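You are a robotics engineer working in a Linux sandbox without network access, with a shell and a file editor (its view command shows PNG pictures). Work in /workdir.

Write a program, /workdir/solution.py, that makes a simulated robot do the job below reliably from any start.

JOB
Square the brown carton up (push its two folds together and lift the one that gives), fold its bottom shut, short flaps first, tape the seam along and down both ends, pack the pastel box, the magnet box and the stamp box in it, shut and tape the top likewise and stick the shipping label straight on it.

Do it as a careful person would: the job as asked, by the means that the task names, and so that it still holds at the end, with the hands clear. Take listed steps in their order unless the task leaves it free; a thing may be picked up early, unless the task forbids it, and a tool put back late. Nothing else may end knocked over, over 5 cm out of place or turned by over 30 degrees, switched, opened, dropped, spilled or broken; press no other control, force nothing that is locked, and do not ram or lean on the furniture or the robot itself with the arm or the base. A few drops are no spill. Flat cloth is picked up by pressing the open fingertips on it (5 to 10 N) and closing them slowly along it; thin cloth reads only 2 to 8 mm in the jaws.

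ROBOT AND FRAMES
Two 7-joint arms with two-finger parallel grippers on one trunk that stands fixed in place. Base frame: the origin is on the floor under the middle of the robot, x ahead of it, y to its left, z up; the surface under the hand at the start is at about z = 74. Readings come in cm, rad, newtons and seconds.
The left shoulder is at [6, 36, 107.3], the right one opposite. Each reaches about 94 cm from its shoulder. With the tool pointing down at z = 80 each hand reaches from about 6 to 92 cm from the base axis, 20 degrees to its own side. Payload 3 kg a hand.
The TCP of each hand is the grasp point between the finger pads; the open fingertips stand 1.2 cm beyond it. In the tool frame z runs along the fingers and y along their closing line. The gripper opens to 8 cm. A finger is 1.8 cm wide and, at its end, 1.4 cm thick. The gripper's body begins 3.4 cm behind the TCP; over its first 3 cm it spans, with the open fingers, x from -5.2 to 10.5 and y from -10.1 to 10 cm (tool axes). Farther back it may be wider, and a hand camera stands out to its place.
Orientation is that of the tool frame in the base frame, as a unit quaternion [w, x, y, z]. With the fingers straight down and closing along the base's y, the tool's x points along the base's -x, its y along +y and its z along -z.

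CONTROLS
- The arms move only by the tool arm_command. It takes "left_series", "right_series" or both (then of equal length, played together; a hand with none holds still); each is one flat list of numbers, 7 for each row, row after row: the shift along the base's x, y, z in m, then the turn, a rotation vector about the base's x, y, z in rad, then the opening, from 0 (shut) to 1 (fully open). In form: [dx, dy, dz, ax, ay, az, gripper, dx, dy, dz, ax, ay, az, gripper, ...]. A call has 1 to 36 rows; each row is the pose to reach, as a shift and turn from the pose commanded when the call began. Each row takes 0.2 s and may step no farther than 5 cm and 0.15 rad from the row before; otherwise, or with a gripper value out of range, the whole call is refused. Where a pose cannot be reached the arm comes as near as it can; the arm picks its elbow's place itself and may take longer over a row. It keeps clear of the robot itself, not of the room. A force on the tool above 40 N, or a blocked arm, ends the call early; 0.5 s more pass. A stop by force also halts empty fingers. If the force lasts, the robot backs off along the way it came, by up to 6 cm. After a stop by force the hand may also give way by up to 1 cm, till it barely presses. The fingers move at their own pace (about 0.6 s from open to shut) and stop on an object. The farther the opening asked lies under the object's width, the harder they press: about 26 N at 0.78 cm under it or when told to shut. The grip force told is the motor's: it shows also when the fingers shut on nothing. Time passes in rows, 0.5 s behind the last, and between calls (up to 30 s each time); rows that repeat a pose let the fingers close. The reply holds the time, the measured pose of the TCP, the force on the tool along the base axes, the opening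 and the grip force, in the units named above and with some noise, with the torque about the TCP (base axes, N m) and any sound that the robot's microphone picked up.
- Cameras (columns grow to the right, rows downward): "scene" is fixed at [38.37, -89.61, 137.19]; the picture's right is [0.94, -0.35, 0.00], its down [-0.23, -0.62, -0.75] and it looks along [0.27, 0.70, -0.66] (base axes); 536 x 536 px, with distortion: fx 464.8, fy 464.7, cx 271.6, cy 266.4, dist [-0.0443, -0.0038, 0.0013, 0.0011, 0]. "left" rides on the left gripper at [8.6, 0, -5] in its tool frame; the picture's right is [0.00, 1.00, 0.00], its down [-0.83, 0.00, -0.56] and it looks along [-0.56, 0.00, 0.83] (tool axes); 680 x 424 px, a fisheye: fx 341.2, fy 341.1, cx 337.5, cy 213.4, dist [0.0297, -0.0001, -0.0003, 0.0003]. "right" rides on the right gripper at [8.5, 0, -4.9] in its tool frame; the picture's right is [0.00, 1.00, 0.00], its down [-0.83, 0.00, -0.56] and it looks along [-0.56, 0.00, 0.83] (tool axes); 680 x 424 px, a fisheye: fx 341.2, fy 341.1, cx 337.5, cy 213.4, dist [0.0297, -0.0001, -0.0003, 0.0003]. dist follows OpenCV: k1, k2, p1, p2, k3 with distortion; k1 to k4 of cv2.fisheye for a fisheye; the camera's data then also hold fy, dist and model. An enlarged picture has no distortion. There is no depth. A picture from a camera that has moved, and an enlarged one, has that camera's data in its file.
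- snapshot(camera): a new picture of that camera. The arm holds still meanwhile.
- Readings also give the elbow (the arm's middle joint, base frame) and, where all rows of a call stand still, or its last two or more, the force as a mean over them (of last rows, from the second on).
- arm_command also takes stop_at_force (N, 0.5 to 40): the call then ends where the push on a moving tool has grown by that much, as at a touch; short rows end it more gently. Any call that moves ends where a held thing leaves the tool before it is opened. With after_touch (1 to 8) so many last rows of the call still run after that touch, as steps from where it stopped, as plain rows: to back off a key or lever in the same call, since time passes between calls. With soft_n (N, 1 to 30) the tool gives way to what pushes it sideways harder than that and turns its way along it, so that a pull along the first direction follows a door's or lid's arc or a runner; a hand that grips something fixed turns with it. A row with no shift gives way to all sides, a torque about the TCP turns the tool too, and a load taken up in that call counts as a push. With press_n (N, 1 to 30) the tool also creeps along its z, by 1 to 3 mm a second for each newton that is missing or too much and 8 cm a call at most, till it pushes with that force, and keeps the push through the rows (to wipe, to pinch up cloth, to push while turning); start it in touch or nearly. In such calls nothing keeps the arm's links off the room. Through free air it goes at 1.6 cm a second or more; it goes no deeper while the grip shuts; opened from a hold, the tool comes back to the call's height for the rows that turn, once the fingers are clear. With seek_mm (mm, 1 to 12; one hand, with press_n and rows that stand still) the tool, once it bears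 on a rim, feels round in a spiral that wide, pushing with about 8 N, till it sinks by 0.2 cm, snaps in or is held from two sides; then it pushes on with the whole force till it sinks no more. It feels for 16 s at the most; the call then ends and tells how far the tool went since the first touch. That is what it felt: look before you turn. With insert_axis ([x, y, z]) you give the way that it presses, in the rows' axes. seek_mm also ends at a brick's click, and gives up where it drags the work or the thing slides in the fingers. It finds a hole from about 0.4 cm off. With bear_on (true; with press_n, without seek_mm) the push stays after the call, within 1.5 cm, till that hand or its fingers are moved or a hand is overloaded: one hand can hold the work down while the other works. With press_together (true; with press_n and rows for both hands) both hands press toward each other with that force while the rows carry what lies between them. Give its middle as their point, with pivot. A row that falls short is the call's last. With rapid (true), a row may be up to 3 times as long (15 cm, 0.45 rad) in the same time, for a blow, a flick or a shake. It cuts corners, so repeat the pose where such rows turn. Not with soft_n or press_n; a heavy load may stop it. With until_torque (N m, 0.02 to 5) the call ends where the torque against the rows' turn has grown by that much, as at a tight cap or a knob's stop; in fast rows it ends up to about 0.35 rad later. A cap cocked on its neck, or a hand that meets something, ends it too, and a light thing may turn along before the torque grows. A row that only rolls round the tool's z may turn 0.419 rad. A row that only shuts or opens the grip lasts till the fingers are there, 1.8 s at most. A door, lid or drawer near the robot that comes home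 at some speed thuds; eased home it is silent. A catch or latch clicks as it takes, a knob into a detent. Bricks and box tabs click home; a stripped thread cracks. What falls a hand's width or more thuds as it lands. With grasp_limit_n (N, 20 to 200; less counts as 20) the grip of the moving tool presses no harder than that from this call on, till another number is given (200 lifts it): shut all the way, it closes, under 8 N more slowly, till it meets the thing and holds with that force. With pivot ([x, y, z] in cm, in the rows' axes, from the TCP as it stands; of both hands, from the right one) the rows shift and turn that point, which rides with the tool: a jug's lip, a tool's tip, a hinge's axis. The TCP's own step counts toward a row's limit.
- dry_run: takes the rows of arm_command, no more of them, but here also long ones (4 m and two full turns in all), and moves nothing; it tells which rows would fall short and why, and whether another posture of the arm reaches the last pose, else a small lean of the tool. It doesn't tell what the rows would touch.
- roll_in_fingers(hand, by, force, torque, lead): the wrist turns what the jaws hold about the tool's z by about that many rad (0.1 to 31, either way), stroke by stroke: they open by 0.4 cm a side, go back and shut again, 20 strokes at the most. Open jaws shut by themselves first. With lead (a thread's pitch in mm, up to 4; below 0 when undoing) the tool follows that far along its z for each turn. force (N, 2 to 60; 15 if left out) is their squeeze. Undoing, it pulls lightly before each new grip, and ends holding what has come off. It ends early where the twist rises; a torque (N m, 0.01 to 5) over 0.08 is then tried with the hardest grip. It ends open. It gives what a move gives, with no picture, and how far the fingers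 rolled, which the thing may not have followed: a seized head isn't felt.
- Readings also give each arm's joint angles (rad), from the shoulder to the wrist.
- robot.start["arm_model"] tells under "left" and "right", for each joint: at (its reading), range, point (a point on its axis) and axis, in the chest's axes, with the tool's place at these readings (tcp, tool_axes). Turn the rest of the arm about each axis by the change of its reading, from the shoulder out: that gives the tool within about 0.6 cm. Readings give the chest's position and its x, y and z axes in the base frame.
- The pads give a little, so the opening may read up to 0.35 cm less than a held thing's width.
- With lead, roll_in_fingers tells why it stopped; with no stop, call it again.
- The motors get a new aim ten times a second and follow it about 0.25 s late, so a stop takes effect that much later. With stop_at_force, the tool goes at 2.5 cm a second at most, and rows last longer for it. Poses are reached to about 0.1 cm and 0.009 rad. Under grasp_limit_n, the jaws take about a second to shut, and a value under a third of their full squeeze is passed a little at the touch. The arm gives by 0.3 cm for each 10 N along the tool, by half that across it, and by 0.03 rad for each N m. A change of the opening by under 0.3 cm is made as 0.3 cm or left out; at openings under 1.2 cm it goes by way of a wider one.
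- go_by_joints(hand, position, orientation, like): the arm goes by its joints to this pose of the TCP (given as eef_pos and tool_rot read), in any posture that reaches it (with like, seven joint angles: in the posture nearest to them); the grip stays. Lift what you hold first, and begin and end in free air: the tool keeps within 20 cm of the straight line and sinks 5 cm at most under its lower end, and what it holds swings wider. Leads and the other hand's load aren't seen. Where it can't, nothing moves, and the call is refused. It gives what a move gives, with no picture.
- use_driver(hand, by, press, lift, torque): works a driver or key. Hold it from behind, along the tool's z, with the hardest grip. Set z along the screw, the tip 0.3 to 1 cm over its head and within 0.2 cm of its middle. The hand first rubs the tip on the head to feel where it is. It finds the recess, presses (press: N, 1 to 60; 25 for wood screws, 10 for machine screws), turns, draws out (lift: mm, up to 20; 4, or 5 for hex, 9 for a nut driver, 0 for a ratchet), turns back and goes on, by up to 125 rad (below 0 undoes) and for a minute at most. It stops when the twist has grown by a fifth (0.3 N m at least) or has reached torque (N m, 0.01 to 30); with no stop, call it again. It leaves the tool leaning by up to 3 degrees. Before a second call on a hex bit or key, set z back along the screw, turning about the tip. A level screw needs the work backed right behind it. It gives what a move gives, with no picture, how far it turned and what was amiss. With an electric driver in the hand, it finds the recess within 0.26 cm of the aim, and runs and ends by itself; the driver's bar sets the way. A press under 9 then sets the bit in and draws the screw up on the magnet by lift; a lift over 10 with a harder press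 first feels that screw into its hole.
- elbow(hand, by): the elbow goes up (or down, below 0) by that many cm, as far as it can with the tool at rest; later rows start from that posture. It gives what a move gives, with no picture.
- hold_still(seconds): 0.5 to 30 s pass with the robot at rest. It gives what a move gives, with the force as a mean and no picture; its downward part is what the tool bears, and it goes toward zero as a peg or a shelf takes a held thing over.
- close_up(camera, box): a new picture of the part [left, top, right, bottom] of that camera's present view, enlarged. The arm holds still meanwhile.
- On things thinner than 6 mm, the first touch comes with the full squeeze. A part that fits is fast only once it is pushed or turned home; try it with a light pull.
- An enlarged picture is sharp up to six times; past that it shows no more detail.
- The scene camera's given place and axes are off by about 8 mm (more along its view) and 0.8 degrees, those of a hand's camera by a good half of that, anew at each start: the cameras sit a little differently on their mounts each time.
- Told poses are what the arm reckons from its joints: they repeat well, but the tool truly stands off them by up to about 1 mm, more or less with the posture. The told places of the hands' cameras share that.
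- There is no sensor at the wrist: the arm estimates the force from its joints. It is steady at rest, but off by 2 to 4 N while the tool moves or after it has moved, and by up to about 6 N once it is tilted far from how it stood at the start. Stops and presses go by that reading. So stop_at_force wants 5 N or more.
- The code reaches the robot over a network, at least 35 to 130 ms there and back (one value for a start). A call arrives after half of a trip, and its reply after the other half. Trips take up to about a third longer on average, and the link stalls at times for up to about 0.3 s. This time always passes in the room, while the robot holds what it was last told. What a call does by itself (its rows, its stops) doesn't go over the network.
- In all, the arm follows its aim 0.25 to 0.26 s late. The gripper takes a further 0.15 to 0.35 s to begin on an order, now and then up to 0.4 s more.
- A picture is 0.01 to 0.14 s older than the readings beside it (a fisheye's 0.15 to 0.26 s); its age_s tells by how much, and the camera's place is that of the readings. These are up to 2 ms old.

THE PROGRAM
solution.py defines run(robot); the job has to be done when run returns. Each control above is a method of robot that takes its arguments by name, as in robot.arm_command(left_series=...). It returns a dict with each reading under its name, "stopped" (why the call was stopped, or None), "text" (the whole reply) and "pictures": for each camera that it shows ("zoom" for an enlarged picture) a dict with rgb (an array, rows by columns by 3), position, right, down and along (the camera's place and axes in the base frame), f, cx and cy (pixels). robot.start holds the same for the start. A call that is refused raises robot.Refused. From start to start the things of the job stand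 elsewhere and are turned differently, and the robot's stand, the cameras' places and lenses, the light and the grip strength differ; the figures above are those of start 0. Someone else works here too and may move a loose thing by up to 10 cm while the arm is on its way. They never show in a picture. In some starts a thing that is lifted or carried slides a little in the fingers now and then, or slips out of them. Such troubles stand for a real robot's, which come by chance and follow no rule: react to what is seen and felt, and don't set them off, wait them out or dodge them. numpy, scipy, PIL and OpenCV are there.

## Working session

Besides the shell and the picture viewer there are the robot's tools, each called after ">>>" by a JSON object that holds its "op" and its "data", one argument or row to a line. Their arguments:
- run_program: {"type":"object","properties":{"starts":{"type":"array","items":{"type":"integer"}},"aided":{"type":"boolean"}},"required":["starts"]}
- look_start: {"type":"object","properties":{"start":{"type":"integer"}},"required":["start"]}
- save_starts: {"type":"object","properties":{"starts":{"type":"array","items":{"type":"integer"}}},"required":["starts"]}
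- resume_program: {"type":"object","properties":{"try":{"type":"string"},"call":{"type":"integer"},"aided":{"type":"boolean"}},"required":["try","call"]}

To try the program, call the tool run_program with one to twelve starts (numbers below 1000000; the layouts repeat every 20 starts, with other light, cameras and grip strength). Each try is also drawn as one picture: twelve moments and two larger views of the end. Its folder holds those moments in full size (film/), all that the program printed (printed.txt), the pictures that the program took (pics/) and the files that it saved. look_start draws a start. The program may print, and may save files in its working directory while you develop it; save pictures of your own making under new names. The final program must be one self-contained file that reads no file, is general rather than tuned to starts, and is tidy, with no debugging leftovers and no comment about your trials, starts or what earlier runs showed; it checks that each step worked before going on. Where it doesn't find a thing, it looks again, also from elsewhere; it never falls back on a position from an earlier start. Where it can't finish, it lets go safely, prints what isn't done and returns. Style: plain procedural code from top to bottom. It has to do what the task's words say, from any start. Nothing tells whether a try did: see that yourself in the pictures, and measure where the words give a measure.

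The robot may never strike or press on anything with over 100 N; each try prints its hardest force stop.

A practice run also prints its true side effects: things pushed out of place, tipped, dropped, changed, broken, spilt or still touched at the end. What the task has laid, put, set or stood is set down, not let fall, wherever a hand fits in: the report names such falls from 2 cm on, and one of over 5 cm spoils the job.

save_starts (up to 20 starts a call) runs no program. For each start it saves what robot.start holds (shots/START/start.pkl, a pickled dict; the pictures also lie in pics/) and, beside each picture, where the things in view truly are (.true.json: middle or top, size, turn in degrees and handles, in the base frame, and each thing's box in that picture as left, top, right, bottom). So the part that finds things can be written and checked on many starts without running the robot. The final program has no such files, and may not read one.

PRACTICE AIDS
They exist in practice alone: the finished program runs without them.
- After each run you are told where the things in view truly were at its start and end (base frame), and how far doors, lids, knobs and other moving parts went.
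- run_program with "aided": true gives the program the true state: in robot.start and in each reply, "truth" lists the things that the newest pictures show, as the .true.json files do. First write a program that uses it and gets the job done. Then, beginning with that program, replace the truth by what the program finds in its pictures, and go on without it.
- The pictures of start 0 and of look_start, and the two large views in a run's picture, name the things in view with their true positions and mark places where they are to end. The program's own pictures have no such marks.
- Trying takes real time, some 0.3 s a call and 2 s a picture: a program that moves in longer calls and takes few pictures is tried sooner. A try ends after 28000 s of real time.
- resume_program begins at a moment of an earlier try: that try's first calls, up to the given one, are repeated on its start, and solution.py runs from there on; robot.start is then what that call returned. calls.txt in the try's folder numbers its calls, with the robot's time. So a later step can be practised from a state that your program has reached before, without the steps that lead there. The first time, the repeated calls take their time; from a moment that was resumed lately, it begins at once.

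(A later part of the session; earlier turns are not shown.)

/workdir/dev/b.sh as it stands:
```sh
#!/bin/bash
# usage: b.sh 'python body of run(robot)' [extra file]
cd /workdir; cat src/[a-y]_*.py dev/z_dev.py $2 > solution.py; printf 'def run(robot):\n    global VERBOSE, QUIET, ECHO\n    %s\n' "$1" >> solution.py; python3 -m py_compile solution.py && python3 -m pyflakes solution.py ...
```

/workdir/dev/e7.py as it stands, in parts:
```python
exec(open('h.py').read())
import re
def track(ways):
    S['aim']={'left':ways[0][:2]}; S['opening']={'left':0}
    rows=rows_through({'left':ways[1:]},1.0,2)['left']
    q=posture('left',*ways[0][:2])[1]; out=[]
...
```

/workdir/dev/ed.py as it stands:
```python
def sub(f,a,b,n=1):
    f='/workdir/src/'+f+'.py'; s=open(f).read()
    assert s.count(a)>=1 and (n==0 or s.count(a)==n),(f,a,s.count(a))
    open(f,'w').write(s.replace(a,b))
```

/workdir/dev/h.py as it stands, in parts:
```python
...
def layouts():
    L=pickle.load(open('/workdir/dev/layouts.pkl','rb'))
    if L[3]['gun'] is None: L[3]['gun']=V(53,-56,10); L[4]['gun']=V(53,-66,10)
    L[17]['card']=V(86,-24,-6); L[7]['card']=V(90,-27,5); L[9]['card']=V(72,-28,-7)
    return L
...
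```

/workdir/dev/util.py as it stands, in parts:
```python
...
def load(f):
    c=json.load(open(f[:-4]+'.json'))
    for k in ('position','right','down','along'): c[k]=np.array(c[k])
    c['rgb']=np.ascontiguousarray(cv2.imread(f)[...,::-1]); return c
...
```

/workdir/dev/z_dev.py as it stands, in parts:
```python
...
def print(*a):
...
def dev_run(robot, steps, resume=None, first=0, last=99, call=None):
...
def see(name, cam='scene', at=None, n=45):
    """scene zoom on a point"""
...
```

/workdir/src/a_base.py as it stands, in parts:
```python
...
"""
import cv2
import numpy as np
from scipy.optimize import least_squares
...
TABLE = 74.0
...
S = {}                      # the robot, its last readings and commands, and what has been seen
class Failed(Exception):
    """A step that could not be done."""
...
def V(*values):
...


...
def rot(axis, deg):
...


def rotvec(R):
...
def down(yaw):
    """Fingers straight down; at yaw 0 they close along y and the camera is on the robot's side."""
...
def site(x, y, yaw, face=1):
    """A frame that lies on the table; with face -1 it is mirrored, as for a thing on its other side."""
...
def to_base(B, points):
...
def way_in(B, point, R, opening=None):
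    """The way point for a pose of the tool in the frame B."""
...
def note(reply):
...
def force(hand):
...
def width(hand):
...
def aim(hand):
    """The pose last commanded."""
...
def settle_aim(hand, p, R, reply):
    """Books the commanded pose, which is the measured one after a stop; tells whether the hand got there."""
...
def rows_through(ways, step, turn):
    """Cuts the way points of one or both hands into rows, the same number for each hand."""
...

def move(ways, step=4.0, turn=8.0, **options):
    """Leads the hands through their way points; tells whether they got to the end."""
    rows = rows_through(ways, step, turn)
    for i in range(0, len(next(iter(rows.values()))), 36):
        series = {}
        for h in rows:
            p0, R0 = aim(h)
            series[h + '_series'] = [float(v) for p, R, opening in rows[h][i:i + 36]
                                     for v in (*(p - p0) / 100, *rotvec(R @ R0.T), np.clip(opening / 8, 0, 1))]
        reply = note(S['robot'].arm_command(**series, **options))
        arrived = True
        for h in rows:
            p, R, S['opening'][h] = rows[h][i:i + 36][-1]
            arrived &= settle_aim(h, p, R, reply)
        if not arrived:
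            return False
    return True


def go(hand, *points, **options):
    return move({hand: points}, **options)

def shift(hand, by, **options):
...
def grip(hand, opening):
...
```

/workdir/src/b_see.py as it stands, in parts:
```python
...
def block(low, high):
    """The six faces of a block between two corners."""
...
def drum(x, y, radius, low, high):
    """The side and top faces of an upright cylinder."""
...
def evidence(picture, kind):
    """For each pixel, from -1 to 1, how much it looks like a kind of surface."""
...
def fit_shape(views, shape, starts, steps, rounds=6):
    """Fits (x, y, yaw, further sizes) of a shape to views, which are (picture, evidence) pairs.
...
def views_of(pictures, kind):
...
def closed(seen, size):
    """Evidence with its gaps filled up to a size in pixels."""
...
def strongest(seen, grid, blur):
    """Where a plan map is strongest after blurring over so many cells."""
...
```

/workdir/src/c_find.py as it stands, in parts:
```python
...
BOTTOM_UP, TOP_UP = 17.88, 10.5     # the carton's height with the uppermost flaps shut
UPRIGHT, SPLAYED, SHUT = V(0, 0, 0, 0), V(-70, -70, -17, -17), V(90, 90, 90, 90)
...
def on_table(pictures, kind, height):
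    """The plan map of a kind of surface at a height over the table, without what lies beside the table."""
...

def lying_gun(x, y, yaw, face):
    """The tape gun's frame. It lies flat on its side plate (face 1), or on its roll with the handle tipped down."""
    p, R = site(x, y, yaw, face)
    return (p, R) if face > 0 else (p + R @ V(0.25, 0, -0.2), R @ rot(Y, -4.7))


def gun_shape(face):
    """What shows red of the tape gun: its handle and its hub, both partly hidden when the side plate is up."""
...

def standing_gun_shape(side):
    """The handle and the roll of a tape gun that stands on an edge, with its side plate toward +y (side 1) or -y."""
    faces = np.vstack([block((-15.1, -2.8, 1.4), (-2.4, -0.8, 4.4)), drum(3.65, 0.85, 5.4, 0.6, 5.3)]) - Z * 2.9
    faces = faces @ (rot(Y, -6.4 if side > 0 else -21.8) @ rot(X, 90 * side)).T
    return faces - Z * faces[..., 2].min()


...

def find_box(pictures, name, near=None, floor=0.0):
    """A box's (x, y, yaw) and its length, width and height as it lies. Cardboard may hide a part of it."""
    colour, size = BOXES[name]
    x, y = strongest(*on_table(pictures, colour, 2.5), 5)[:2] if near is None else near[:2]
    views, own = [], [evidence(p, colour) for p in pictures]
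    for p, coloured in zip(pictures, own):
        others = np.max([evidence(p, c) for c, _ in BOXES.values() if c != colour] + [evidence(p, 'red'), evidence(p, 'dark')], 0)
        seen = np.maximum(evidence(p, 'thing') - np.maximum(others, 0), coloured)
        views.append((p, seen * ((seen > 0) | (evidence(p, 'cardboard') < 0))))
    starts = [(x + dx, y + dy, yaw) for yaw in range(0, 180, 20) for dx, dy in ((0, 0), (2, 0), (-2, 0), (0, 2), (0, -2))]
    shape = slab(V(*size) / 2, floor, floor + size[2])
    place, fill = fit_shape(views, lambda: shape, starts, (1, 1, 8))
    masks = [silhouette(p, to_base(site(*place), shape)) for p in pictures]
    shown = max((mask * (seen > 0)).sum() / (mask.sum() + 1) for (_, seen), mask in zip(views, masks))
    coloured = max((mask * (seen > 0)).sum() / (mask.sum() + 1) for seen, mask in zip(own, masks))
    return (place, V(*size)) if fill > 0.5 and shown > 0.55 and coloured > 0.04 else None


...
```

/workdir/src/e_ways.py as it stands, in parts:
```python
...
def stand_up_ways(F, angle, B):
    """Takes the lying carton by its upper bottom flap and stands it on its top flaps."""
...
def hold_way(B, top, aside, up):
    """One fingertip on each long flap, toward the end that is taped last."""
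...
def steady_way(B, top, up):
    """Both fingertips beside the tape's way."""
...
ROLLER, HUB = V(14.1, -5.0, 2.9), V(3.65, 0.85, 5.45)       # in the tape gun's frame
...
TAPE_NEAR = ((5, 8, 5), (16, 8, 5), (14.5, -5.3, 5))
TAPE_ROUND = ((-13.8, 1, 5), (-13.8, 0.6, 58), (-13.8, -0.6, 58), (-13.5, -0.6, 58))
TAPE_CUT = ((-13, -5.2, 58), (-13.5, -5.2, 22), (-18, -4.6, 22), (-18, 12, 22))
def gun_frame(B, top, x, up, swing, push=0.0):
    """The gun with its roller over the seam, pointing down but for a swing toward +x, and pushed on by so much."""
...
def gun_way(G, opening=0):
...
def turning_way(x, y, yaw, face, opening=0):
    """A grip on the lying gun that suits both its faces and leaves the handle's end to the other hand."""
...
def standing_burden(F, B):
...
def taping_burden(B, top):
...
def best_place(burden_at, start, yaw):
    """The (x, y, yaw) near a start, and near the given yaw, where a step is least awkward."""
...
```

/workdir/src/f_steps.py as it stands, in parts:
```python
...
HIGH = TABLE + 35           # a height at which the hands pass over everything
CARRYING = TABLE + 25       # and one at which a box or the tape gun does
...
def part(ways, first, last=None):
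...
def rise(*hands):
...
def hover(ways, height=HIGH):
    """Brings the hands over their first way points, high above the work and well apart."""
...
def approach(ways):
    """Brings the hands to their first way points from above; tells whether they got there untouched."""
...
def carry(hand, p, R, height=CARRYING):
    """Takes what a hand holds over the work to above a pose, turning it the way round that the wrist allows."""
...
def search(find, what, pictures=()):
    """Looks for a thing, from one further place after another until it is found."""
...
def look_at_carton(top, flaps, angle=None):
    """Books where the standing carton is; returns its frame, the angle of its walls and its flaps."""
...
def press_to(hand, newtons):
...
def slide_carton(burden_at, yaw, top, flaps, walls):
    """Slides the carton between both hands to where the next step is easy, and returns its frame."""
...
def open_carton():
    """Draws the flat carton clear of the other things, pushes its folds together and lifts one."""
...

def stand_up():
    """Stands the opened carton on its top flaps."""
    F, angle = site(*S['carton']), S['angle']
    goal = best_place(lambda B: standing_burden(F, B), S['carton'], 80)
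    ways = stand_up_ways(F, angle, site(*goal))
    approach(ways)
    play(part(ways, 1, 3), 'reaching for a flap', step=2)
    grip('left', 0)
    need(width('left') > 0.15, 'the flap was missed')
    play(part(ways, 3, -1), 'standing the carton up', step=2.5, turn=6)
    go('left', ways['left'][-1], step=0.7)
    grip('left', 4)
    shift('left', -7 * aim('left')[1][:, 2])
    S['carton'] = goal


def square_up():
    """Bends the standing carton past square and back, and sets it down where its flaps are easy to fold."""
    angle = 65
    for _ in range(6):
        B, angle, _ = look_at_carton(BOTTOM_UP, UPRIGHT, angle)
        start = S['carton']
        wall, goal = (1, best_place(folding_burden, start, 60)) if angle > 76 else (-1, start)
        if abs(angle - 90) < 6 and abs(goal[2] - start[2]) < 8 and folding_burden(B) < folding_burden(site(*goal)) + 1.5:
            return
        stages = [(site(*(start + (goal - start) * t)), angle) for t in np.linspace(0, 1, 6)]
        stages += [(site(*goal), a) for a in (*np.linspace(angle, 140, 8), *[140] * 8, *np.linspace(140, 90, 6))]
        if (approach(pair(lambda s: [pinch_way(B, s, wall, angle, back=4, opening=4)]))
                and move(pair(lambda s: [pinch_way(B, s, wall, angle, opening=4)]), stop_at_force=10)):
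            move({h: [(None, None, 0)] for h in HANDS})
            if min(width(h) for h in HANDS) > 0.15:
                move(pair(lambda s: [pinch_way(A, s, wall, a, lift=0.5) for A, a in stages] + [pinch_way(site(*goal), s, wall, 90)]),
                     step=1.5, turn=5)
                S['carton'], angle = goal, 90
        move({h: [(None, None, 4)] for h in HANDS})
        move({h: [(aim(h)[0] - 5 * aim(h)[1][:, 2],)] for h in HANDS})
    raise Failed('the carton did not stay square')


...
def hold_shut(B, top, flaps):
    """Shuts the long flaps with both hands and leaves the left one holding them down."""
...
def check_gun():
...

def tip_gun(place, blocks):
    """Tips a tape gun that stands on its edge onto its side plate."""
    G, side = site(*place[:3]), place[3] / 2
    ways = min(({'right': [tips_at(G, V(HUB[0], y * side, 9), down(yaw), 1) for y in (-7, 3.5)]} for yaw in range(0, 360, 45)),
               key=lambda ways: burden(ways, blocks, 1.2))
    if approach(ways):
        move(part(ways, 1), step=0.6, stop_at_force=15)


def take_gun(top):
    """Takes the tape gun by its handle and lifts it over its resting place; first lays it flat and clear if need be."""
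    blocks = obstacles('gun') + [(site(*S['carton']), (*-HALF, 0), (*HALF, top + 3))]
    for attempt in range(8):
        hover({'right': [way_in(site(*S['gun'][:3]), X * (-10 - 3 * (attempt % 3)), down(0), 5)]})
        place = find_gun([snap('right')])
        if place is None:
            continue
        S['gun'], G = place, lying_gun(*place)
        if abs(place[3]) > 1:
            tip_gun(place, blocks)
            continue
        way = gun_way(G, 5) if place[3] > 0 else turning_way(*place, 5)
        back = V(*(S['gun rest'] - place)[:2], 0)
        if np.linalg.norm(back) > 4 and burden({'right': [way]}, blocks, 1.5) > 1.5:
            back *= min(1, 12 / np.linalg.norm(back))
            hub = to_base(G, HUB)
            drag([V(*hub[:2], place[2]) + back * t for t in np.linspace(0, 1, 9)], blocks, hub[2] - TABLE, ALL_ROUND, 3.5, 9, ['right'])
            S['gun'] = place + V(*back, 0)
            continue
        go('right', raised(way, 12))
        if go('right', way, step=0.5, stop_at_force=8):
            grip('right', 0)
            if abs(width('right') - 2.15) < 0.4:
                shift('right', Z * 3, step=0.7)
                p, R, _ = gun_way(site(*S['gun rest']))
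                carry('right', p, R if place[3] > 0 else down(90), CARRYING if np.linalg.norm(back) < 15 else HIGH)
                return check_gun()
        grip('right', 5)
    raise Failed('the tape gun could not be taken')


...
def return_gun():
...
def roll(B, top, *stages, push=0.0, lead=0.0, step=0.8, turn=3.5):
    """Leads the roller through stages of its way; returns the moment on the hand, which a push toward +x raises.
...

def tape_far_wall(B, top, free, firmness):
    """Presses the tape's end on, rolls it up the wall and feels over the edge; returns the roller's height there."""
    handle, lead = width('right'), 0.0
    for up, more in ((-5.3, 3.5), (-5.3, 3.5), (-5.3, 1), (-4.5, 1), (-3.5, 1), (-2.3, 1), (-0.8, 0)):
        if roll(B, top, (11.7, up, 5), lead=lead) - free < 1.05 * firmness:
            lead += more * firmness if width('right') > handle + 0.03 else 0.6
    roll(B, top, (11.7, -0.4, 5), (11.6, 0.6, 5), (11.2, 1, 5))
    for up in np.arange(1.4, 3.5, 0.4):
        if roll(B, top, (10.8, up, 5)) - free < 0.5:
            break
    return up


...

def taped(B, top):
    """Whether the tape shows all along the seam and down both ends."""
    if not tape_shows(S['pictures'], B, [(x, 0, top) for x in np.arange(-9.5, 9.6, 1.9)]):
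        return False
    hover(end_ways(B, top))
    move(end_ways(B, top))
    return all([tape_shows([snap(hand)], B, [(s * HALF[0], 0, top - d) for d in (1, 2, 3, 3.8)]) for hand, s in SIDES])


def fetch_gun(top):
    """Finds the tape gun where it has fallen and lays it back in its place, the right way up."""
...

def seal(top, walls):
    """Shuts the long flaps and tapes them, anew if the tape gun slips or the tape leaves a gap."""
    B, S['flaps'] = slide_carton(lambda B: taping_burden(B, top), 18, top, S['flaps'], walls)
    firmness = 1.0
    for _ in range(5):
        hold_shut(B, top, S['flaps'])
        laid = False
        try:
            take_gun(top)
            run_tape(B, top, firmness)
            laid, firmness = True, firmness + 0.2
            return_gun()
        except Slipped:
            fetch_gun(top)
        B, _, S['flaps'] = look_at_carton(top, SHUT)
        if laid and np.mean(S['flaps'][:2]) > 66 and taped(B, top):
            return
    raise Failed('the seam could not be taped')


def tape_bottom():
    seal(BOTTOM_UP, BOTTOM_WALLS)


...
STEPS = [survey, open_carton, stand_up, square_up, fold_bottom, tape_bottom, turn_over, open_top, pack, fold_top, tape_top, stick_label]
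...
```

View /workdir/pics/m.png

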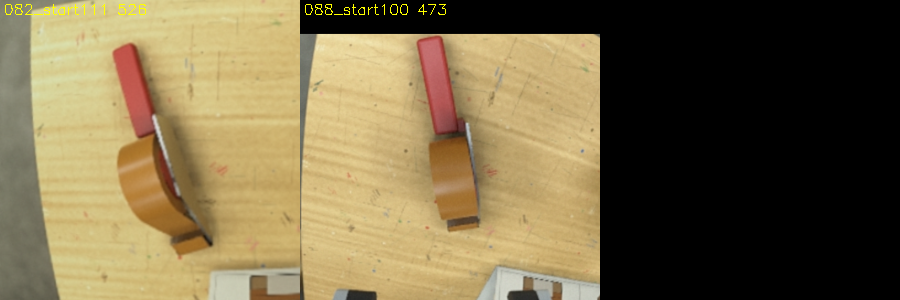

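```bash
cd /workdir/dev; head -12 ../src/a_base.py; python3 - <<'E'
from ed import sub
import re
# ---- move: go on after a small shortfall
s=open('../src/a_base.py').read()
a=s.index('def move('); b=s.index('def go(')
s=s[:a]+'''def move(ways, step=4.0, turn=8.0, **options):
    """Leads the hands through their way points; tells whether they got to the end."""
    while all(ways.values()):
        rows, series = rows_through(ways, step, turn), {}
        for h in rows:
            p0, R0 = aim(h)
            series[h + '_series'] = [float(v) for p, R, opening in rows[h][:36]
                                     for v in (*(p - p0) / 100, *rotvec(R @ R0.T), np.clip(opening / 8, 0, 1))]
        reply = note(S['robot'].arm_command(**series, **options))
        short = re.search(r'out of reach.*?row (\\d+)', reply['text'])
        played, arrived = int(short[1]) if short else 36, True
        for h in rows:
            p, R, S['opening'][h] = rows[h][:played][-1]
            arrived &= settle_aim(h, p, R, reply)
        if not arrived:
            return False
        ways = {h: rows[h][played:] for h in rows}
    return True


'''+s[b:]
s=s.replace('import cv2\n','import re\n\nimport cv2\n',1)
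open('../src/a_base.py','w').write(s)

# ---- taping
sub('e_ways','TAPE_ROUND = ((-13.8, 1, 5), (-13.8, 0.6, 58), (-13.8, -0.6, 58), (-13.5, -0.6, 58))',
 'TAPE_OVER = ((11.7, -0.4, 5), (11.6, 0.6, 5), (11.3, 1.3, 5), (11.1, 2.7, 5))\nTAPE_ROUND = ((-13.8, 1, 5), (-13.8, 0.6, 58), (-13.8, -1.6, 58), (-13.5, -1.6, 58))')
s=open('../src/f_steps.py').read()
a=s.index('def tape_far_wall'); b=s.index('def taped(')
s=s[:a]+'''def tape_far_wall(B, top, handle, free, firmness):
    """Presses the tape's end on, rolls it up the wall and lifts the roller over the ends of the flaps."""
    lead = 0.0
    for up, more in ((-5.3, 3.5), (-5.3, 3.5), (-5.3, 1), (-4.5, 1), (-3.5, 1), (-2.3, 1), (-0.8, 0)):
        if roll(B, top, (11.7, up, 5), lead=lead) - free < 1.05 * firmness:
            lead += more * firmness if width('right') > handle + 0.03 else 0.6
    roll(B, top, *TAPE_OVER)


def tape_seam(B, top, handle, weight):
    """Rolls along the seam with an even force, the left hand making way; returns the push that this needs."""
    push, askew = -1.7, np.clip(9 * (width('right') - handle), 0, 1.2)
    for x in (10.2 - askew, 8.5, 4, -4, -10.5):
        for _ in range(10):
            roll(B, top, (x, 1, 5), push=push)
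            snagged = width('right') > handle + 0.25
            missing = -20 if snagged else 12 - (force('right')[2] - weight)
            if abs(missing) < 4:
                break
            push = np.clip(push + np.clip(missing * 0.028, -0.5, 0.35), -2.5, 1)
        if x == 4:
            go('left', hold_way(B, top, 0, 4), steady_way(B, top, 5), steady_way(B, top, 0.7), step=2)
            go('left', steady_way(B, top, -0.4), step=0.5)
            press_to('left', 25)
    return push


def tape_near_wall(B, top, free, push, firmness):
    """Swings the gun round the edge, presses the roller against the wall, rolls down it and cuts the tape off."""
    free = max(free - 0.35, roll(B, top, *TAPE_ROUND, push=push))
    handle = width('right')
    for x in np.arange(-13.25, -11.4, 0.25):
        if free - roll(B, top, (x, -1.6, 58), push=push) > 0.55 * firmness or width('right') > handle + 0.14 * firmness:
            break
    roll(B, top, (x + 0.3, -5.2, 58), *TAPE_CUT[:2], push=push)
    roll(B, top, *TAPE_CUT[2:], push=push, step=2, turn=7)


def run_tape(B, top, firmness):
    """Tapes up the far end wall, along the seam and down the near end wall."""
    first = gun_way(gun_frame(B, top, *TAPE_NEAR[0]))
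    go('right', (first[0] - B[1][:, 1] * 12, first[1]), step=2.5, turn=6)
    free = roll(B, top, *TAPE_NEAR, step=2.5, turn=6)
    handle, weight = width('right'), force('right')[2]
    tape_far_wall(B, top, handle, free, firmness)
    tape_near_wall(B, top, free, tape_seam(B, top, handle, weight), firmness)
    shift('left', B[1] @ V(0, 8, 14))


'''+s[b:]
a=s.index('def seal('); b=s.index('def tape_bottom')
s=s[:a]+'''def seal(top, walls):
    """Shuts the long flaps and tapes them, anew if the tape gun slips or the tape leaves a gap."""
    firmness, place = 1.0, None
    for _ in range(6):
        if place is None or np.any(np.abs(S['carton'] - place) > (1.5, 1.5, 5)):
            B, S['flaps'] = slide_carton(lambda B: taping_burden(B, top), 18, top, S['flaps'], walls)
            place = S['carton']
        hold_shut(B, top, S['flaps'])
        laid = False
        try:
            take_gun(top)
            run_tape(B, top, firmness)
            laid, firmness = True, min(firmness + 0.15, 1.3)
            return_gun()
        except Slipped:
            fetch_gun(top)
        B, _, S['flaps'] = look_at_carton(top, SHUT)
        if laid and np.mean(S['flaps'][:2]) > 66 and taped(B, top):
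            return
    raise Failed('the seam could not be taped')


'''+s[b:]
a=s.index('def tip_gun'); b=s.index('def take_gun')
s=s[:a]+'''def lay_gun_flat(G):
    """Takes a standing tape gun by its roll and leans it over in its resting place, where it sinks onto its side plate."""
    if approach({'right': [way_in(G, V(HUB[0], 0, 9), down(0), 8)]}):
        grip('right', 0)
    if 4 < width('right') < 7:
        p, R, _ = way_in(site(*S['gun rest']), V(HUB[0], -1.5, 7.7), rot(X, -42) @ down(0))
        carry('right', p, R, HIGH)
        go('right', (p + 2.5 * Z,), step=3)
        check_gun()
        go('right', (p,), step=0.5, stop_at_force=6)
        S['gun'] = S['gun rest']
    grip('right', 8)
    shift('right', -9 * aim('right')[1][:, 2], step=1)


'''+s[b:]
s=s.replace('''        if abs(place[3]) > 1:
            tip_gun(place, blocks)
''','''        if place[3] == STANDING:
            lay_gun_flat(G)
''')
a=s.index('def stand_up('); b=s.index('def square_up')
s=s[:a]+'''def stand_up():
    """Stands the opened carton on its top flaps, and opens it anew if it gets away."""
    for _ in range(3):
        F = site(*S['carton'])
        goal = best_place(lambda B: standing_burden(F, B), S['carton'], 80)
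        ways = stand_up_ways(F, S['angle'], site(*goal))
        if approach(ways) and move(part(ways, 1, 3), step=2):
            grip('left', 0)
        stands = 0.15 < width('left') < 2 and move(part(ways, 3, -1), step=2.5, turn=6) and width('left') > 0.15
        if stands:
            go('left', ways['left'][-1], step=0.7)
        grip('left', 4)
        shift('left', -7 * aim('left')[1][:, 2])
        if stands:
            S['carton'] = goal
            return
        open_carton()
    raise Failed('the carton could not be stood up')


'''+s[b:]
open('../src/f_steps.py','w').write(s)

s=open('../src/c_find.py').read()
a=s.index('def standing_gun_shape'); b=s.index('def find_box')
s=s[:a]+'''def standing_gun_shape():
    """The handle and the roll of a tape gun that stands on its roller, with its side plate toward +y."""
    faces = np.vstack([block((-15.1, -2.8, 1.4), (-2.4, -0.8, 4.4)), drum(3.65, 0.85, 5.4, 0.6, 5.3)]) - Z * 2.9
    faces = faces @ (rot(Y, -6.4) @ rot(X, 90)).T
    return faces - Z * faces[..., 2].min()


def find_gun(pictures, fallen=True):
    """The tape gun's (x, y, yaw, face); its x runs from the handle to the roller.

    One that has fallen may also stand, or lie on its other face.
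    """
    pictures = [p for p in pictures if p['hand'] == 'right']
    x, y, _ = strongest(*on_table(pictures, 'red', 5), 4)
    red = views_of(pictures, 'red')
    both = [(p, closed(np.maximum(seen, evidence(p, 'tape')), 19)) for p, seen in red]
    for face, least in ((1, 0.6), (STANDING, 0.45), (-1, 0.6))[:3 if fallen else 1]:
        views, shape = (both, standing_gun_shape()) if face == STANDING else (red, gun_shape(face))
        marks = [(3.7, 0.85)] if face == 1 else [(-12, 1.8), (-9.5, 1.8), (-7, 1.8), (3.7, -3.2)]
        starts = [(*(V(x, y, 0) - rot(Z, yaw) @ V(*mark, 0))[:2], yaw) for yaw in range(-180, 180, 10) for mark in marks]
        place, fill = fit_shape(views, lambda: shape, starts, (1, 1, 4))
        if fill > least:
            return V(*place, face)
    return None


'''+s[b:]
s=s.replace('def lying_gun(','STANDING = 2        # the tape gun\'s face when it stands on its edge\n\n\ndef lying_gun(')
open('../src/c_find.py','w').write(s)
E
sed -n '/^def site/,/^def /p' ../src/a_base.py; grep -n "^== 1" ../runs/088_start109/log.txt; sed -n '/^def sideways/,/^def /p' ../src/*.py
cat > x.py <<'E'


def x1():
    G = site(*S['gun'])
    way = way_in(G, V(-8, -1.75, 2.9), rot(Y, -16) @ down(0), 5)
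    approach({'right': [way]}); grip('right', 0); shift('right', Z * 25)
    A = site(48, -28, 0); GA = (A[0] + Z * 35, rot(X, 90))
    r = way_in(GA, V(-8, -1.75, 2.9), rot(Y, -16) @ down(0), 0)
    l = (to_base(GA, V(3.65 + 1.6, 0.85 + 2.9, 2.9)), rot(Y, 30) @ down(180), 8)
    hover({'left': [(l[0] + V(0, 12, 8), down(180), 8)]}, TABLE + 45)
    go('right', r); print(go('left', (l[0] - 8 * l[1][:, 2], l[1], 8), l, step=2)); grip('left', 0); print(width('left'))
    grip('right', 5); shift('right', -12 * r[1][:, 2]); go('right', (V(45, -55, HIGH), down(0), 8))
    go('left', (aim('left')[0] + V(0, -12, -20), rot(Y, -6.4) @ l[1]))
    go('left', (V(*aim('left')[0][:2], TABLE + 7.5),), step=0.6, stop_at_force=6)
    grip('left', 8); shift('left', -10 * l[1][:, 2]); rise('left')
    print(see('red tape gun', at=V(52, -43, 78), n=60))
    S['carton'] = V(60, 0, 0)
    fetch_gun(TOP_UP)
    print(see('red tape gun', at=V(52, -50, 78), n=80))
E
cd ..; dev/b.sh 'ECHO=True; dev_run(robot,[survey,x1],"088_start109",1,1)' dev/x.py; python3 - <<'E'
import pickle;s=pickle.load(open('/workdir/runs/088_start109/state1.pkl','rb'));print({k:s[k] for k in('gun','carton','boxes','label','card','n')})
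E
```

```text
"""Squares a flat carton up, tapes its bottom, packs three boxes, tapes its top and labels it.

Lengths are in cm and angles in degrees. A pose is (position, rotation matrix); a way point is
(position, rotation, opening), where None keeps the value before.
"""
import cv2
import numpy as np
from scipy.optimize import least_squares
from scipy.spatial.transform import Rotation

HANDS = ('left', 'right')
SIDES = (('left', 1), ('right', -1))
def site(x, y, yaw, face=1):
    """A frame that lies on the table; with face -1 it is mirrored, as for a thing on its other side."""
    return V(x, y, TABLE), rot(Z, yaw) * V(1, face, 1)


def plan_of(B):
7:== 1 open_carton at call 23 t=25
def sideways(s, lean):
    """Fingers down, their narrow side toward the carton's middle and leaning so much toward it."""
    return rot(X, -s * lean) @ down(-s * 90)


def fold_ways(F, angle=2):
{'gun': array([ 48.06631226, -55.38583485,  10.5       ,   1.        ]), 'carton': array([ 47.  , -24.  , -11.75]), 'boxes': {'pastel box': (array([ 40.8125 ,   2.90625, 172.     ]), array([11. ,  4.8,  2.6])), 'magnet box': (array([41.53125, 13.3125 , 80.25   ]), array([8.2, 5. , 3.2])), 'stamp box': (array([52.4375 ,  6.15625, 98.     ]), array([6.6, 4.6, 3.6]))}, 'label': array([63.75  , 10.75  , -7.3125]), 'card': array([ 72., -28.,  -6.]), 'n': 23}
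```

```bash
cd /workdir/dev; python3 - <<'E'
from ed import sub
sub('a_base','rot(Z, yaw) * V(1, face, 1)','rot(Z, yaw) * V(1, np.sign(face), 1)')
E
sed -i 's/V(0, -12, -20)/V(-3, -16, -20)/' x.py; cd ..; dev/b.sh 'ECHO=True; dev_run(robot,[survey,x1],"088_start109",1,1)' dev/x.py
```

```text
(no output)
```

>>> {"op": "resume_program", "data": {
  "try": "088_start109",
  "call": 23,
  "aided": true
}}

```text
start 109: the program ran to its end; ended at 83 s after 31 calls; force stops 0; side effects: none; picture: runs/089_start109/film.png
truly, at the start (base frame, cm): brown carton middle [48.6, -16.7, 74.2], turned -102.0 degrees; pastel box middle [40.9, 2.9, 75.3], turned 172.0 degrees; brown carton inside top [44.2, -15.7, 81.8], turned -102.0 degrees; magnet box middle [41.7, 13.3, 75.6], turned 80.0 degrees; stamp box middle [52.5, 6.2, 75.8], turned -83.0 degrees; shipping label middle [63.8, 10.7, 81.5], turned -97.0 degrees; brown carton back top flap middle [54.1, -33.2, 75.1], turned to 0.0 degrees (shut 90.0, open 0.0); brown carton back wall middle [45.4, -31.3, 75.1], turned to 178.0 degrees (shut 90.0, open 0.0); brown carton front top flap middle [57.3, -18.5, 74.2], turned to 0.0 degrees (shut 90.0, open 0.0); brown carton right top flap middle [53.0, -36.5, 74.4], turned to -0.0 degrees (shut 90.0, open 0.0); brown carton left top flap middle [57.6, -15.0, 74.8], turned to 0.0 degrees (shut 90.0, open 0.0); brown carton right wall middle [44.7, -34.8, 74.4], turned to 2.0 degrees (shut 90.0, open 0.0); brown carton left wall middle [49.3, -13.2, 74.8], turned to 2.0 degrees (shut 90.0, open 0.0); carton leaflet middle [79.9, -29.4, 87.3], turned -99.0 degrees; brown carton back bottom flap middle [36.8, -29.5, 75.1], turned to 0.0 degrees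 (shut 90.0, open 0.0); brown carton right bottom flap middle [36.4, -33.0, 74.4], turned to -0.0 degrees (shut 90.0, open 0.0)
truly, at the end (base frame, cm): pastel box middle [40.9, 2.9, 75.3], turned 172.0 degrees; brown carton inside top [44.2, -15.7, 81.8], turned -102.0 degrees; magnet box middle [41.7, 13.3, 75.6], turned 80.0 degrees; stamp box middle [52.5, 6.2, 75.8], turned -83.0 degrees; shipping label middle [63.8, 10.7, 81.5], turned -97.0 degrees; red tape gun middle [46.2, -57.5, 76.9], turned 9.0 degrees; label feeder middle [66.4, 10.4, 77.7], turned -97.0 degrees; brown carton back top flap middle [54.1, -33.2, 75.1], turned to 0.0 degrees (shut 90.0, open 0.0); brown carton right top flap middle [53.0, -36.5, 74.4], turned to -0.0 degrees (shut 90.0, open 0.0); brown carton back wall middle [45.4, -31.3, 75.1], turned to 178.0 degrees (shut 90.0, open 0.0); brown carton right wall middle [44.7, -34.8, 74.4], turned to 2.0 degrees (shut 90.0, open 0.0)
truly, parts that move: brown carton back top flap turns from 90 (shut) to 0 (open) degrees: 0 at the start, 0 to 0 on the way, 0 at the end; brown carton back wall turns from 90 (shut) to 0 (open) degrees: 178 at the start, 178 to 178 on the way, 178 at the end; brown carton front top flap turns from 90 (shut) to 0 (open) degrees: 0 at the start, 0 to 0 on the way, 0 at the end; brown carton right top flap turns from 90 (shut) to 0 (open) degrees: -0 at the start, -0 to -0 on the way, -0 at the end; brown carton left top flap turns from 90 (shut) to 0 (open) degrees: 0 at the start, 0 to 0 on the way, 0 at the end; brown carton right wall turns from 90 (shut) to 0 (open) degrees: 2 at the start, 2 to 2 on the way, 2 at the end; brown carton left wall turns from 90 (shut) to 0 (open) degrees: 2 at the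 start, 2 to 2 on the way, 2 at the end; brown carton back bottom flap turns from 90 (shut) to 0 (open) degrees: 0 at the start, 0 to 0 on the way, 0 at the end
== 1 x1 at call 23 t=25
   #28 MOVED red tape g [47.9,-55.6,76.9]>[46.2,-57.5,76.9] yaw 10>9 tilt 0
   #28 arm_co R[40.5,-58.5,90.7]F[1,0,-2]w0.0 stopped in row 4 (right hand): the held thing left the tool; the commanded pose is now the measured one
   #32 arm_co L[52.3,-18.4,120.7]F[-1,1,-1]w8.0 left hand OOR: row 1 (row 1: the arm is stretched; short by 0.7 cm and 0.017 rad)
   #33 arm_co L[52.4,-18.4,120.7]F[-1,0,0]w8.0 left hand OOR: row 1 (row 1: the arm is stretched; short by 1.3 cm and 0.035 rad)
False
0.0
   #38 arm_co L[52.2,-18.7,120.3]F[-1,0,0]w0.0 left hand OOR: row 1 (row 1: the arm is stretched; short by 3.2 cm and 0.052 rad)
   #45 close_  4.45 times; it has an f, cx and cy of its own
([46.2, -57.5, 76.9], 9.0, 0)
  #53 find_gun: red ta [46.4,-57.3,8.8,1.0] err [0.2,0.2,-0.2] z76.9 tilt0
   #54 close_  3.32 times; it has an f, cx and cy of its own
([46.2, -57.5, 76.9], 9.0, 0)
== end at call 54 t=83
```

```bash
cd /workdir/dev; cat > x.py <<'E'


def x1():
    take_gun(TOP_UP); rise('right')
    A = site(42, -22, 35); GA = (A[0] + Z * 30, A[1] @ rot(X, 90))
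    r = gun_way(GA)
    l = (to_base(GA, V(3.65 + 1.6, 0.85 + 2.9, 2.9)), A[1] @ rot(Y, 30) @ down(180), 8)
    hover({'left': [(l[0] + V(0, 14, 8), l[1], 8)]}, TABLE + 42)
    go('right', r, step=3, turn=5); print(go('left', (l[0] - 8 * l[1][:, 2], l[1], 8), l, step=2)); grip('left', 0); print(width('left'))
    grip('right', 5); shift('right', -12 * r[1][:, 2]); go('right', (V(45, -65, HIGH), down(0), 8))
    go('left', (V(42, -42, 100), rot(Z, -35) @ rot(A[1][:, 1], -6.4) @ l[1]))
    go('left', (V(42, -42, 86),)); go('left', (V(*aim('left')[0][:2], TABLE + 7.5),), step=0.6, stop_at_force=6)
    grip('left', 8); shift('left', -5 * aim('left')[1][:, 2] + Z * 3); rise('left')
    print(see('red tape gun', at=V(42, -43, 78), n=80))
    S['carton'] = V(60, 0, 0)
    fetch_gun(TOP_UP)
    print(see('red tape gun', at=V(52, -50, 78), n=80))
E
cd ..; dev/b.sh 'ECHO=False; dev_run(robot,[survey,x1],"088_start109",1,1)' dev/x.py
```

```text
(no output)
```

>>> {"op": "resume_program", "data": {
  "try": "088_start109",
  "call": 23,
  "aided": true
}}

```text
start 109: the program ran to its end; ended at 200 s after 95 calls; force stops 0; side effects: none; picture: runs/090_start109/film.png
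truly, at the start (base frame, cm): brown carton middle [48.6, -16.7, 74.2], turned -102.0 degrees; pastel box middle [40.9, 2.9, 75.3], turned 172.0 degrees; brown carton inside top [44.2, -15.7, 81.8], turned -102.0 degrees; magnet box middle [41.7, 13.3, 75.6], turned 80.0 degrees; stamp box middle [52.5, 6.2, 75.8], turned -83.0 degrees; shipping label middle [63.8, 10.7, 81.5], turned -97.0 degrees; brown carton back top flap middle [54.1, -33.2, 75.1], turned to 0.0 degrees (shut 90.0, open 0.0); brown carton back wall middle [45.4, -31.3, 75.1], turned to 178.0 degrees (shut 90.0, open 0.0); brown carton front top flap middle [57.3, -18.5, 74.2], turned to 0.0 degrees (shut 90.0, open 0.0); brown carton right top flap middle [53.0, -36.5, 74.4], turned to -0.0 degrees (shut 90.0, open 0.0); brown carton left top flap middle [57.6, -15.0, 74.8], turned to 0.0 degrees (shut 90.0, open 0.0); brown carton right wall middle [44.7, -34.8, 74.4], turned to 2.0 degrees (shut 90.0, open 0.0); brown carton left wall middle [49.3, -13.2, 74.8], turned to 2.0 degrees (shut 90.0, open 0.0); carton leaflet middle [79.9, -29.4, 87.3], turned -99.0 degrees; brown carton back bottom flap middle [36.8, -29.5, 75.1], turned to 0.0 degrees (shut 90.0, open 0.0); brown carton right bottom flap middle [36.4, -33.0, 74.4], turned to -0.0 degrees (shut 90.0, open 0.0)
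truly, at the end (base frame, cm): pastel box middle [40.9, 2.9, 75.3], turned 172.0 degrees; brown carton inside top [44.2, -15.7, 81.8], turned -102.0 degrees; magnet box middle [41.7, 13.3, 75.6], turned 80.0 degrees; stamp box middle [52.5, 6.2, 75.8], turned -83.0 degrees; shipping label middle [63.8, 10.7, 81.5], turned -97.0 degrees; red tape gun middle [47.9, -55.4, 76.9], turned 11.0 degrees; label feeder middle [66.4, 10.4, 77.7], turned -97.0 degrees; brown carton right top flap middle [53.0, -36.5, 74.4], turned to 0.0 degrees (shut 90.0, open 0.0); brown carton back top flap middle [54.1, -33.2, 75.1], turned to 0.4 degrees (shut 90.0, open 0.0); brown carton back wall middle [45.4, -31.3, 75.1], turned to 178.0 degrees (shut 90.0, open 0.0); brown carton right wall middle [44.7, -34.8, 74.4], turned to 2.0 degrees (shut 90.0, open 0.0)
truly, parts that move: brown carton back top flap turns from 90 (shut) to 0 (open) degrees: 0 at the start, 0 to 0.4 on the way, 0.4 at the end; brown carton back wall turns from 90 (shut) to 0 (open) degrees: 178 at the start, 178 to 178 on the way, 178 at the end; brown carton front top flap turns from 90 (shut) to 0 (open) degrees: 0 at the start, 0 to 0 on the way, 0 at the end; brown carton right top flap turns from 90 (shut) to 0 (open) degrees: -0 at the start, -0 to -0 on the way, 0 at the end; brown carton left top flap turns from 90 (shut) to 0 (open) degrees: 0 at the start, 0 to 0 on the way, 0 at the end; brown carton right wall turns from 90 (shut) to 0 (open) degrees: 2 at the start, 2 to 2 on the way, 2 at the end; brown carton left wall turns from 90 (shut) to 0 (open) degrees: 2 at the start, 2 to 2 on the way, 2 at the end; brown carton back bottom flap turns from 90 (shut) to 0 (open) degrees: 0 at the start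, 0 to 0.6 on the way, 0.5 at the end
== end at call 118 t=200
```

```bash
cd /workdir; cut -c1-200 runs/090*/log.txt
```

```text
== 1 x1 at call 23 t=25
  #27 find_gun: red ta [48.0,-55.4,10.1,1.0] err [0.1,0.2,0.1] z76.9 tilt0
True
5.36
   #39 SLID red tape g [-4.3,1.8,1.2]>[-2.8,0.3,6.1] yaw 36.0 tilt 88
   #42 arm_co L[45.5,-29.7,104.6]F[-1,-1,-1]w5.0 left hand OOR: row 3 (row 3: the arm is stretched; short by 2.2 cm and 0.052 rad)
   #43 arm_co L[45.3,-30.2,103.6]F[-1,-1,-1]w5.0 left hand OOR: row 1 (row 1: the arm is stretched; short by 2.6 cm and 0.0 rad)
   #44 SLID red tape g [-2.8,0.3,6.1]>[-2.1,0.0,6.4] yaw 20.0 tilt 89
   #49 close_  3.33 times; it has an f, cx and cy of its own
([40.7, -31.7, 79.3], 21.0, 86)
  #57 find_gun: red ta [40.6,-31.4,23.2,2.0] err [-0.1,0.3,2.2] z79.3 tilt86
  #63 find_gun: red ta [41.3,-31.2,23.2,2.0] err [0.6,0.5,2.2] z79.3 tilt86
   #69 MOVED red tape g [48.1,-59.5,106.1]>[54.7,-68.8,77.1] yaw 17>47 tilt 3
   #69 arm_co R[52.0,-56.2,97.7]F[0,1,3]w2.2 heard: thud | stopped in row 5 (right hand): the held thing left the tool; the commanded pose is now the measured one
   #70 MOVED red tape g [54.7,-68.8,77.1]>[55.8,-69.4,76.9] yaw 47>49 tilt 0
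  #77 find_gun: red ta [55.8,-69.2,50.1,1.0] err [0.0,0.2,1.1] z76.9 tilt0
   #83 MOVED red tape g [47.8,-55.4,108.9]>[45.0,-56.9,76.9] yaw 11>1 tilt 0
   #83 arm_co R[43.9,-58.0,88.7]F[1,0,0]w0.0 heard: thud | stopped in row 8 (right hand): the held thing left the tool; the commanded pose is now the measured one
  #93 find_gun: red ta [45.2,-56.8,0.9,1.0] err [0.2,0.1,-0.1] z76.9 tilt0
  #98 find_gun: red ta [45.1,-56.8,0.8,1.0] err [0.1,0.1,-0.2] z76.9 tilt0
  #117 find_gun: red ta [48.1,-55.2,11.0,1.0] err [0.2,0.2,0.0] z76.9 tilt0
   #118 close_  3.32 times; it has an f, cx and cy of its own
([47.9, -55.4, 76.9], 11.0, 0)
== end at call 118 t=200
```

```bash
cd /workdir/dev; python3 - <<'E'
from ed import sub
sub('f_steps','def lay_gun_flat(G):','def lay_gun_flat(G, height):')
sub('f_steps',"        carry('right', p, R, HIGH)\n        go('right', (p + 2.5","        carry('right', p, R, height)\n        go('right', (p + 2.5")
sub('f_steps','''        S['gun'], G = place, lying_gun(*place)
        if place[3] == STANDING:
            lay_gun_flat(G)
            continue
        way = gun_way(G, 5) if place[3] > 0 else turning_way(*place, 5)
        back = V(*(S['gun rest'] - place)[:2], 0)
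''','''        S['gun'], G = place, lying_gun(*place)
        back = V(*(S['gun rest'] - place)[:2], 0)
        height = CARRYING if np.linalg.norm(back) < 15 else HIGH
        if place[3] == STANDING:
            lay_gun_flat(G, height)
            continue
        way = gun_way(G, 5) if place[3] > 0 else turning_way(*place, 5)
''')
sub('f_steps',"down(90), CARRYING if np.linalg.norm(back) < 15 else HIGH)","down(90), height)")
exec(open('h.py').read())
L=layouts(); print(L[14]); print([(n,np.round(L[n]['gun']).tolist()) for n in range(20)])
E
cat >> x.py <<'E'


def branch(robot):
    import os
    dev_run(robot, [survey, maybe] + STEPS[1:])
E
python3 - <<'E'
s=open('/workdir/dev/x.py').read()
s=s[:s.index('def branch')]
s=s.replace("go('left', (V(42, -42, 100), rot(Z, -35) @ rot(A[1][:, 1], -6.4) @ l[1]))","go('left', (V(38, -24, 100), rot(A[1][:, 1], -6.4) @ l[1]))").replace("go('left', (V(42, -42, 86),));","go('left', (V(38, -24, 86),));")
s+='''_open_carton = open_carton
def first():
    if np.abs(S['label'][:2] - L14).max() < 1.2 and np.abs(S['gun'][:2] - G14).max() < 1.2:
        x1(); raise Failed('experiment over')
    open_carton()
STEPS[1] = first
'''
open('/workdir/dev/x.py','w').write(s)
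E
```

```text
{'table': (np.float64(42.5), np.float64(-90.0), np.float64(25.5)), 'card': array([ 87.625, -38.5  ,  -7.75 ]), 'gun': array([ 62.9, -65.6,  10. ]), 'flat': array([ 65.89045055, -34.15387891, -22.        ]), 'label': array([ 78.3,   1.8, -31. ]), 'pastel box': array([ 48.2,  -6.4, 127. ]), 'magnet box': array([ 49.4,  10.3, -50. ]), 'stamp box': array([  66.1,   -4.4, -118. ])}
[(0, [63.0, -66.0, 10.0]), (1, [63.0, -51.0, 10.0]), (2, [68.0, -56.0, 10.0]), (3, [53.0, -56.0, 10.0]), (4, [53.0, -66.0, 10.0]), (5, [48.0, -51.0, 10.0]), (6, [48.0, -56.0, 12.0]), (7, [63.0, -56.0, 10.0]), (8, [63.0, -61.0, 10.0]), (9, [49.0, -55.0, 6.0]), (10, [58.0, -66.0, 14.0]), (11, [48.0, -51.0, 10.0]), (12, [48.0, -61.0, 11.0]), (13, [68.0, -51.0, 10.0]), (14, [63.0, -66.0, 10.0]), (15, [53.0, -51.0, 10.0]), (16, [48.0, -56.0, 10.0]), (17, [67.0, -67.0, 10.0]), (18, [58.0, -46.0, 13.0]), (19, [63.0, -61.0, 10.0])]
```

```bash
cd /workdir/dev; python3 - <<'E'
exec(open('h.py').read())
L=layouts(); print(L[5]); 
s=open('x.py').read().replace('L14','V(%.1f,%.1f)'%tuple(L[5]['label'][:2])).replace('G14','V(%.1f,%.1f)'%tuple(L[5]['gun'][:2]))
open('x.py','w').write(s)
print([(n,np.round(L[n]['label'][:2]).tolist()) for n in (5,11,15)])
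E
cd ..; dev/b.sh 'ECHO=False; dev_run(robot,STEPS)' dev/x.py
```

```text
{'table': (28.5, -85, 33), 'card': array([ 74.5, -26. ,   3.5]), 'gun': array([ 47.9, -50.6,  10. ]), 'flat': array([ 44.92317355, -24.58173038,   4.        ]), 'label': array([ 60.6,  16.4, -12. ]), 'pastel box': array([  47.3,   29.1, -138. ]), 'magnet box': array([ 33. ,  13.7, 149. ]), 'stamp box': array([ 47.8,   6.9, 152. ])}
[(5, [61.0, 16.0]), (11, [55.0, 23.0]), (15, [66.0, 17.0])]
```

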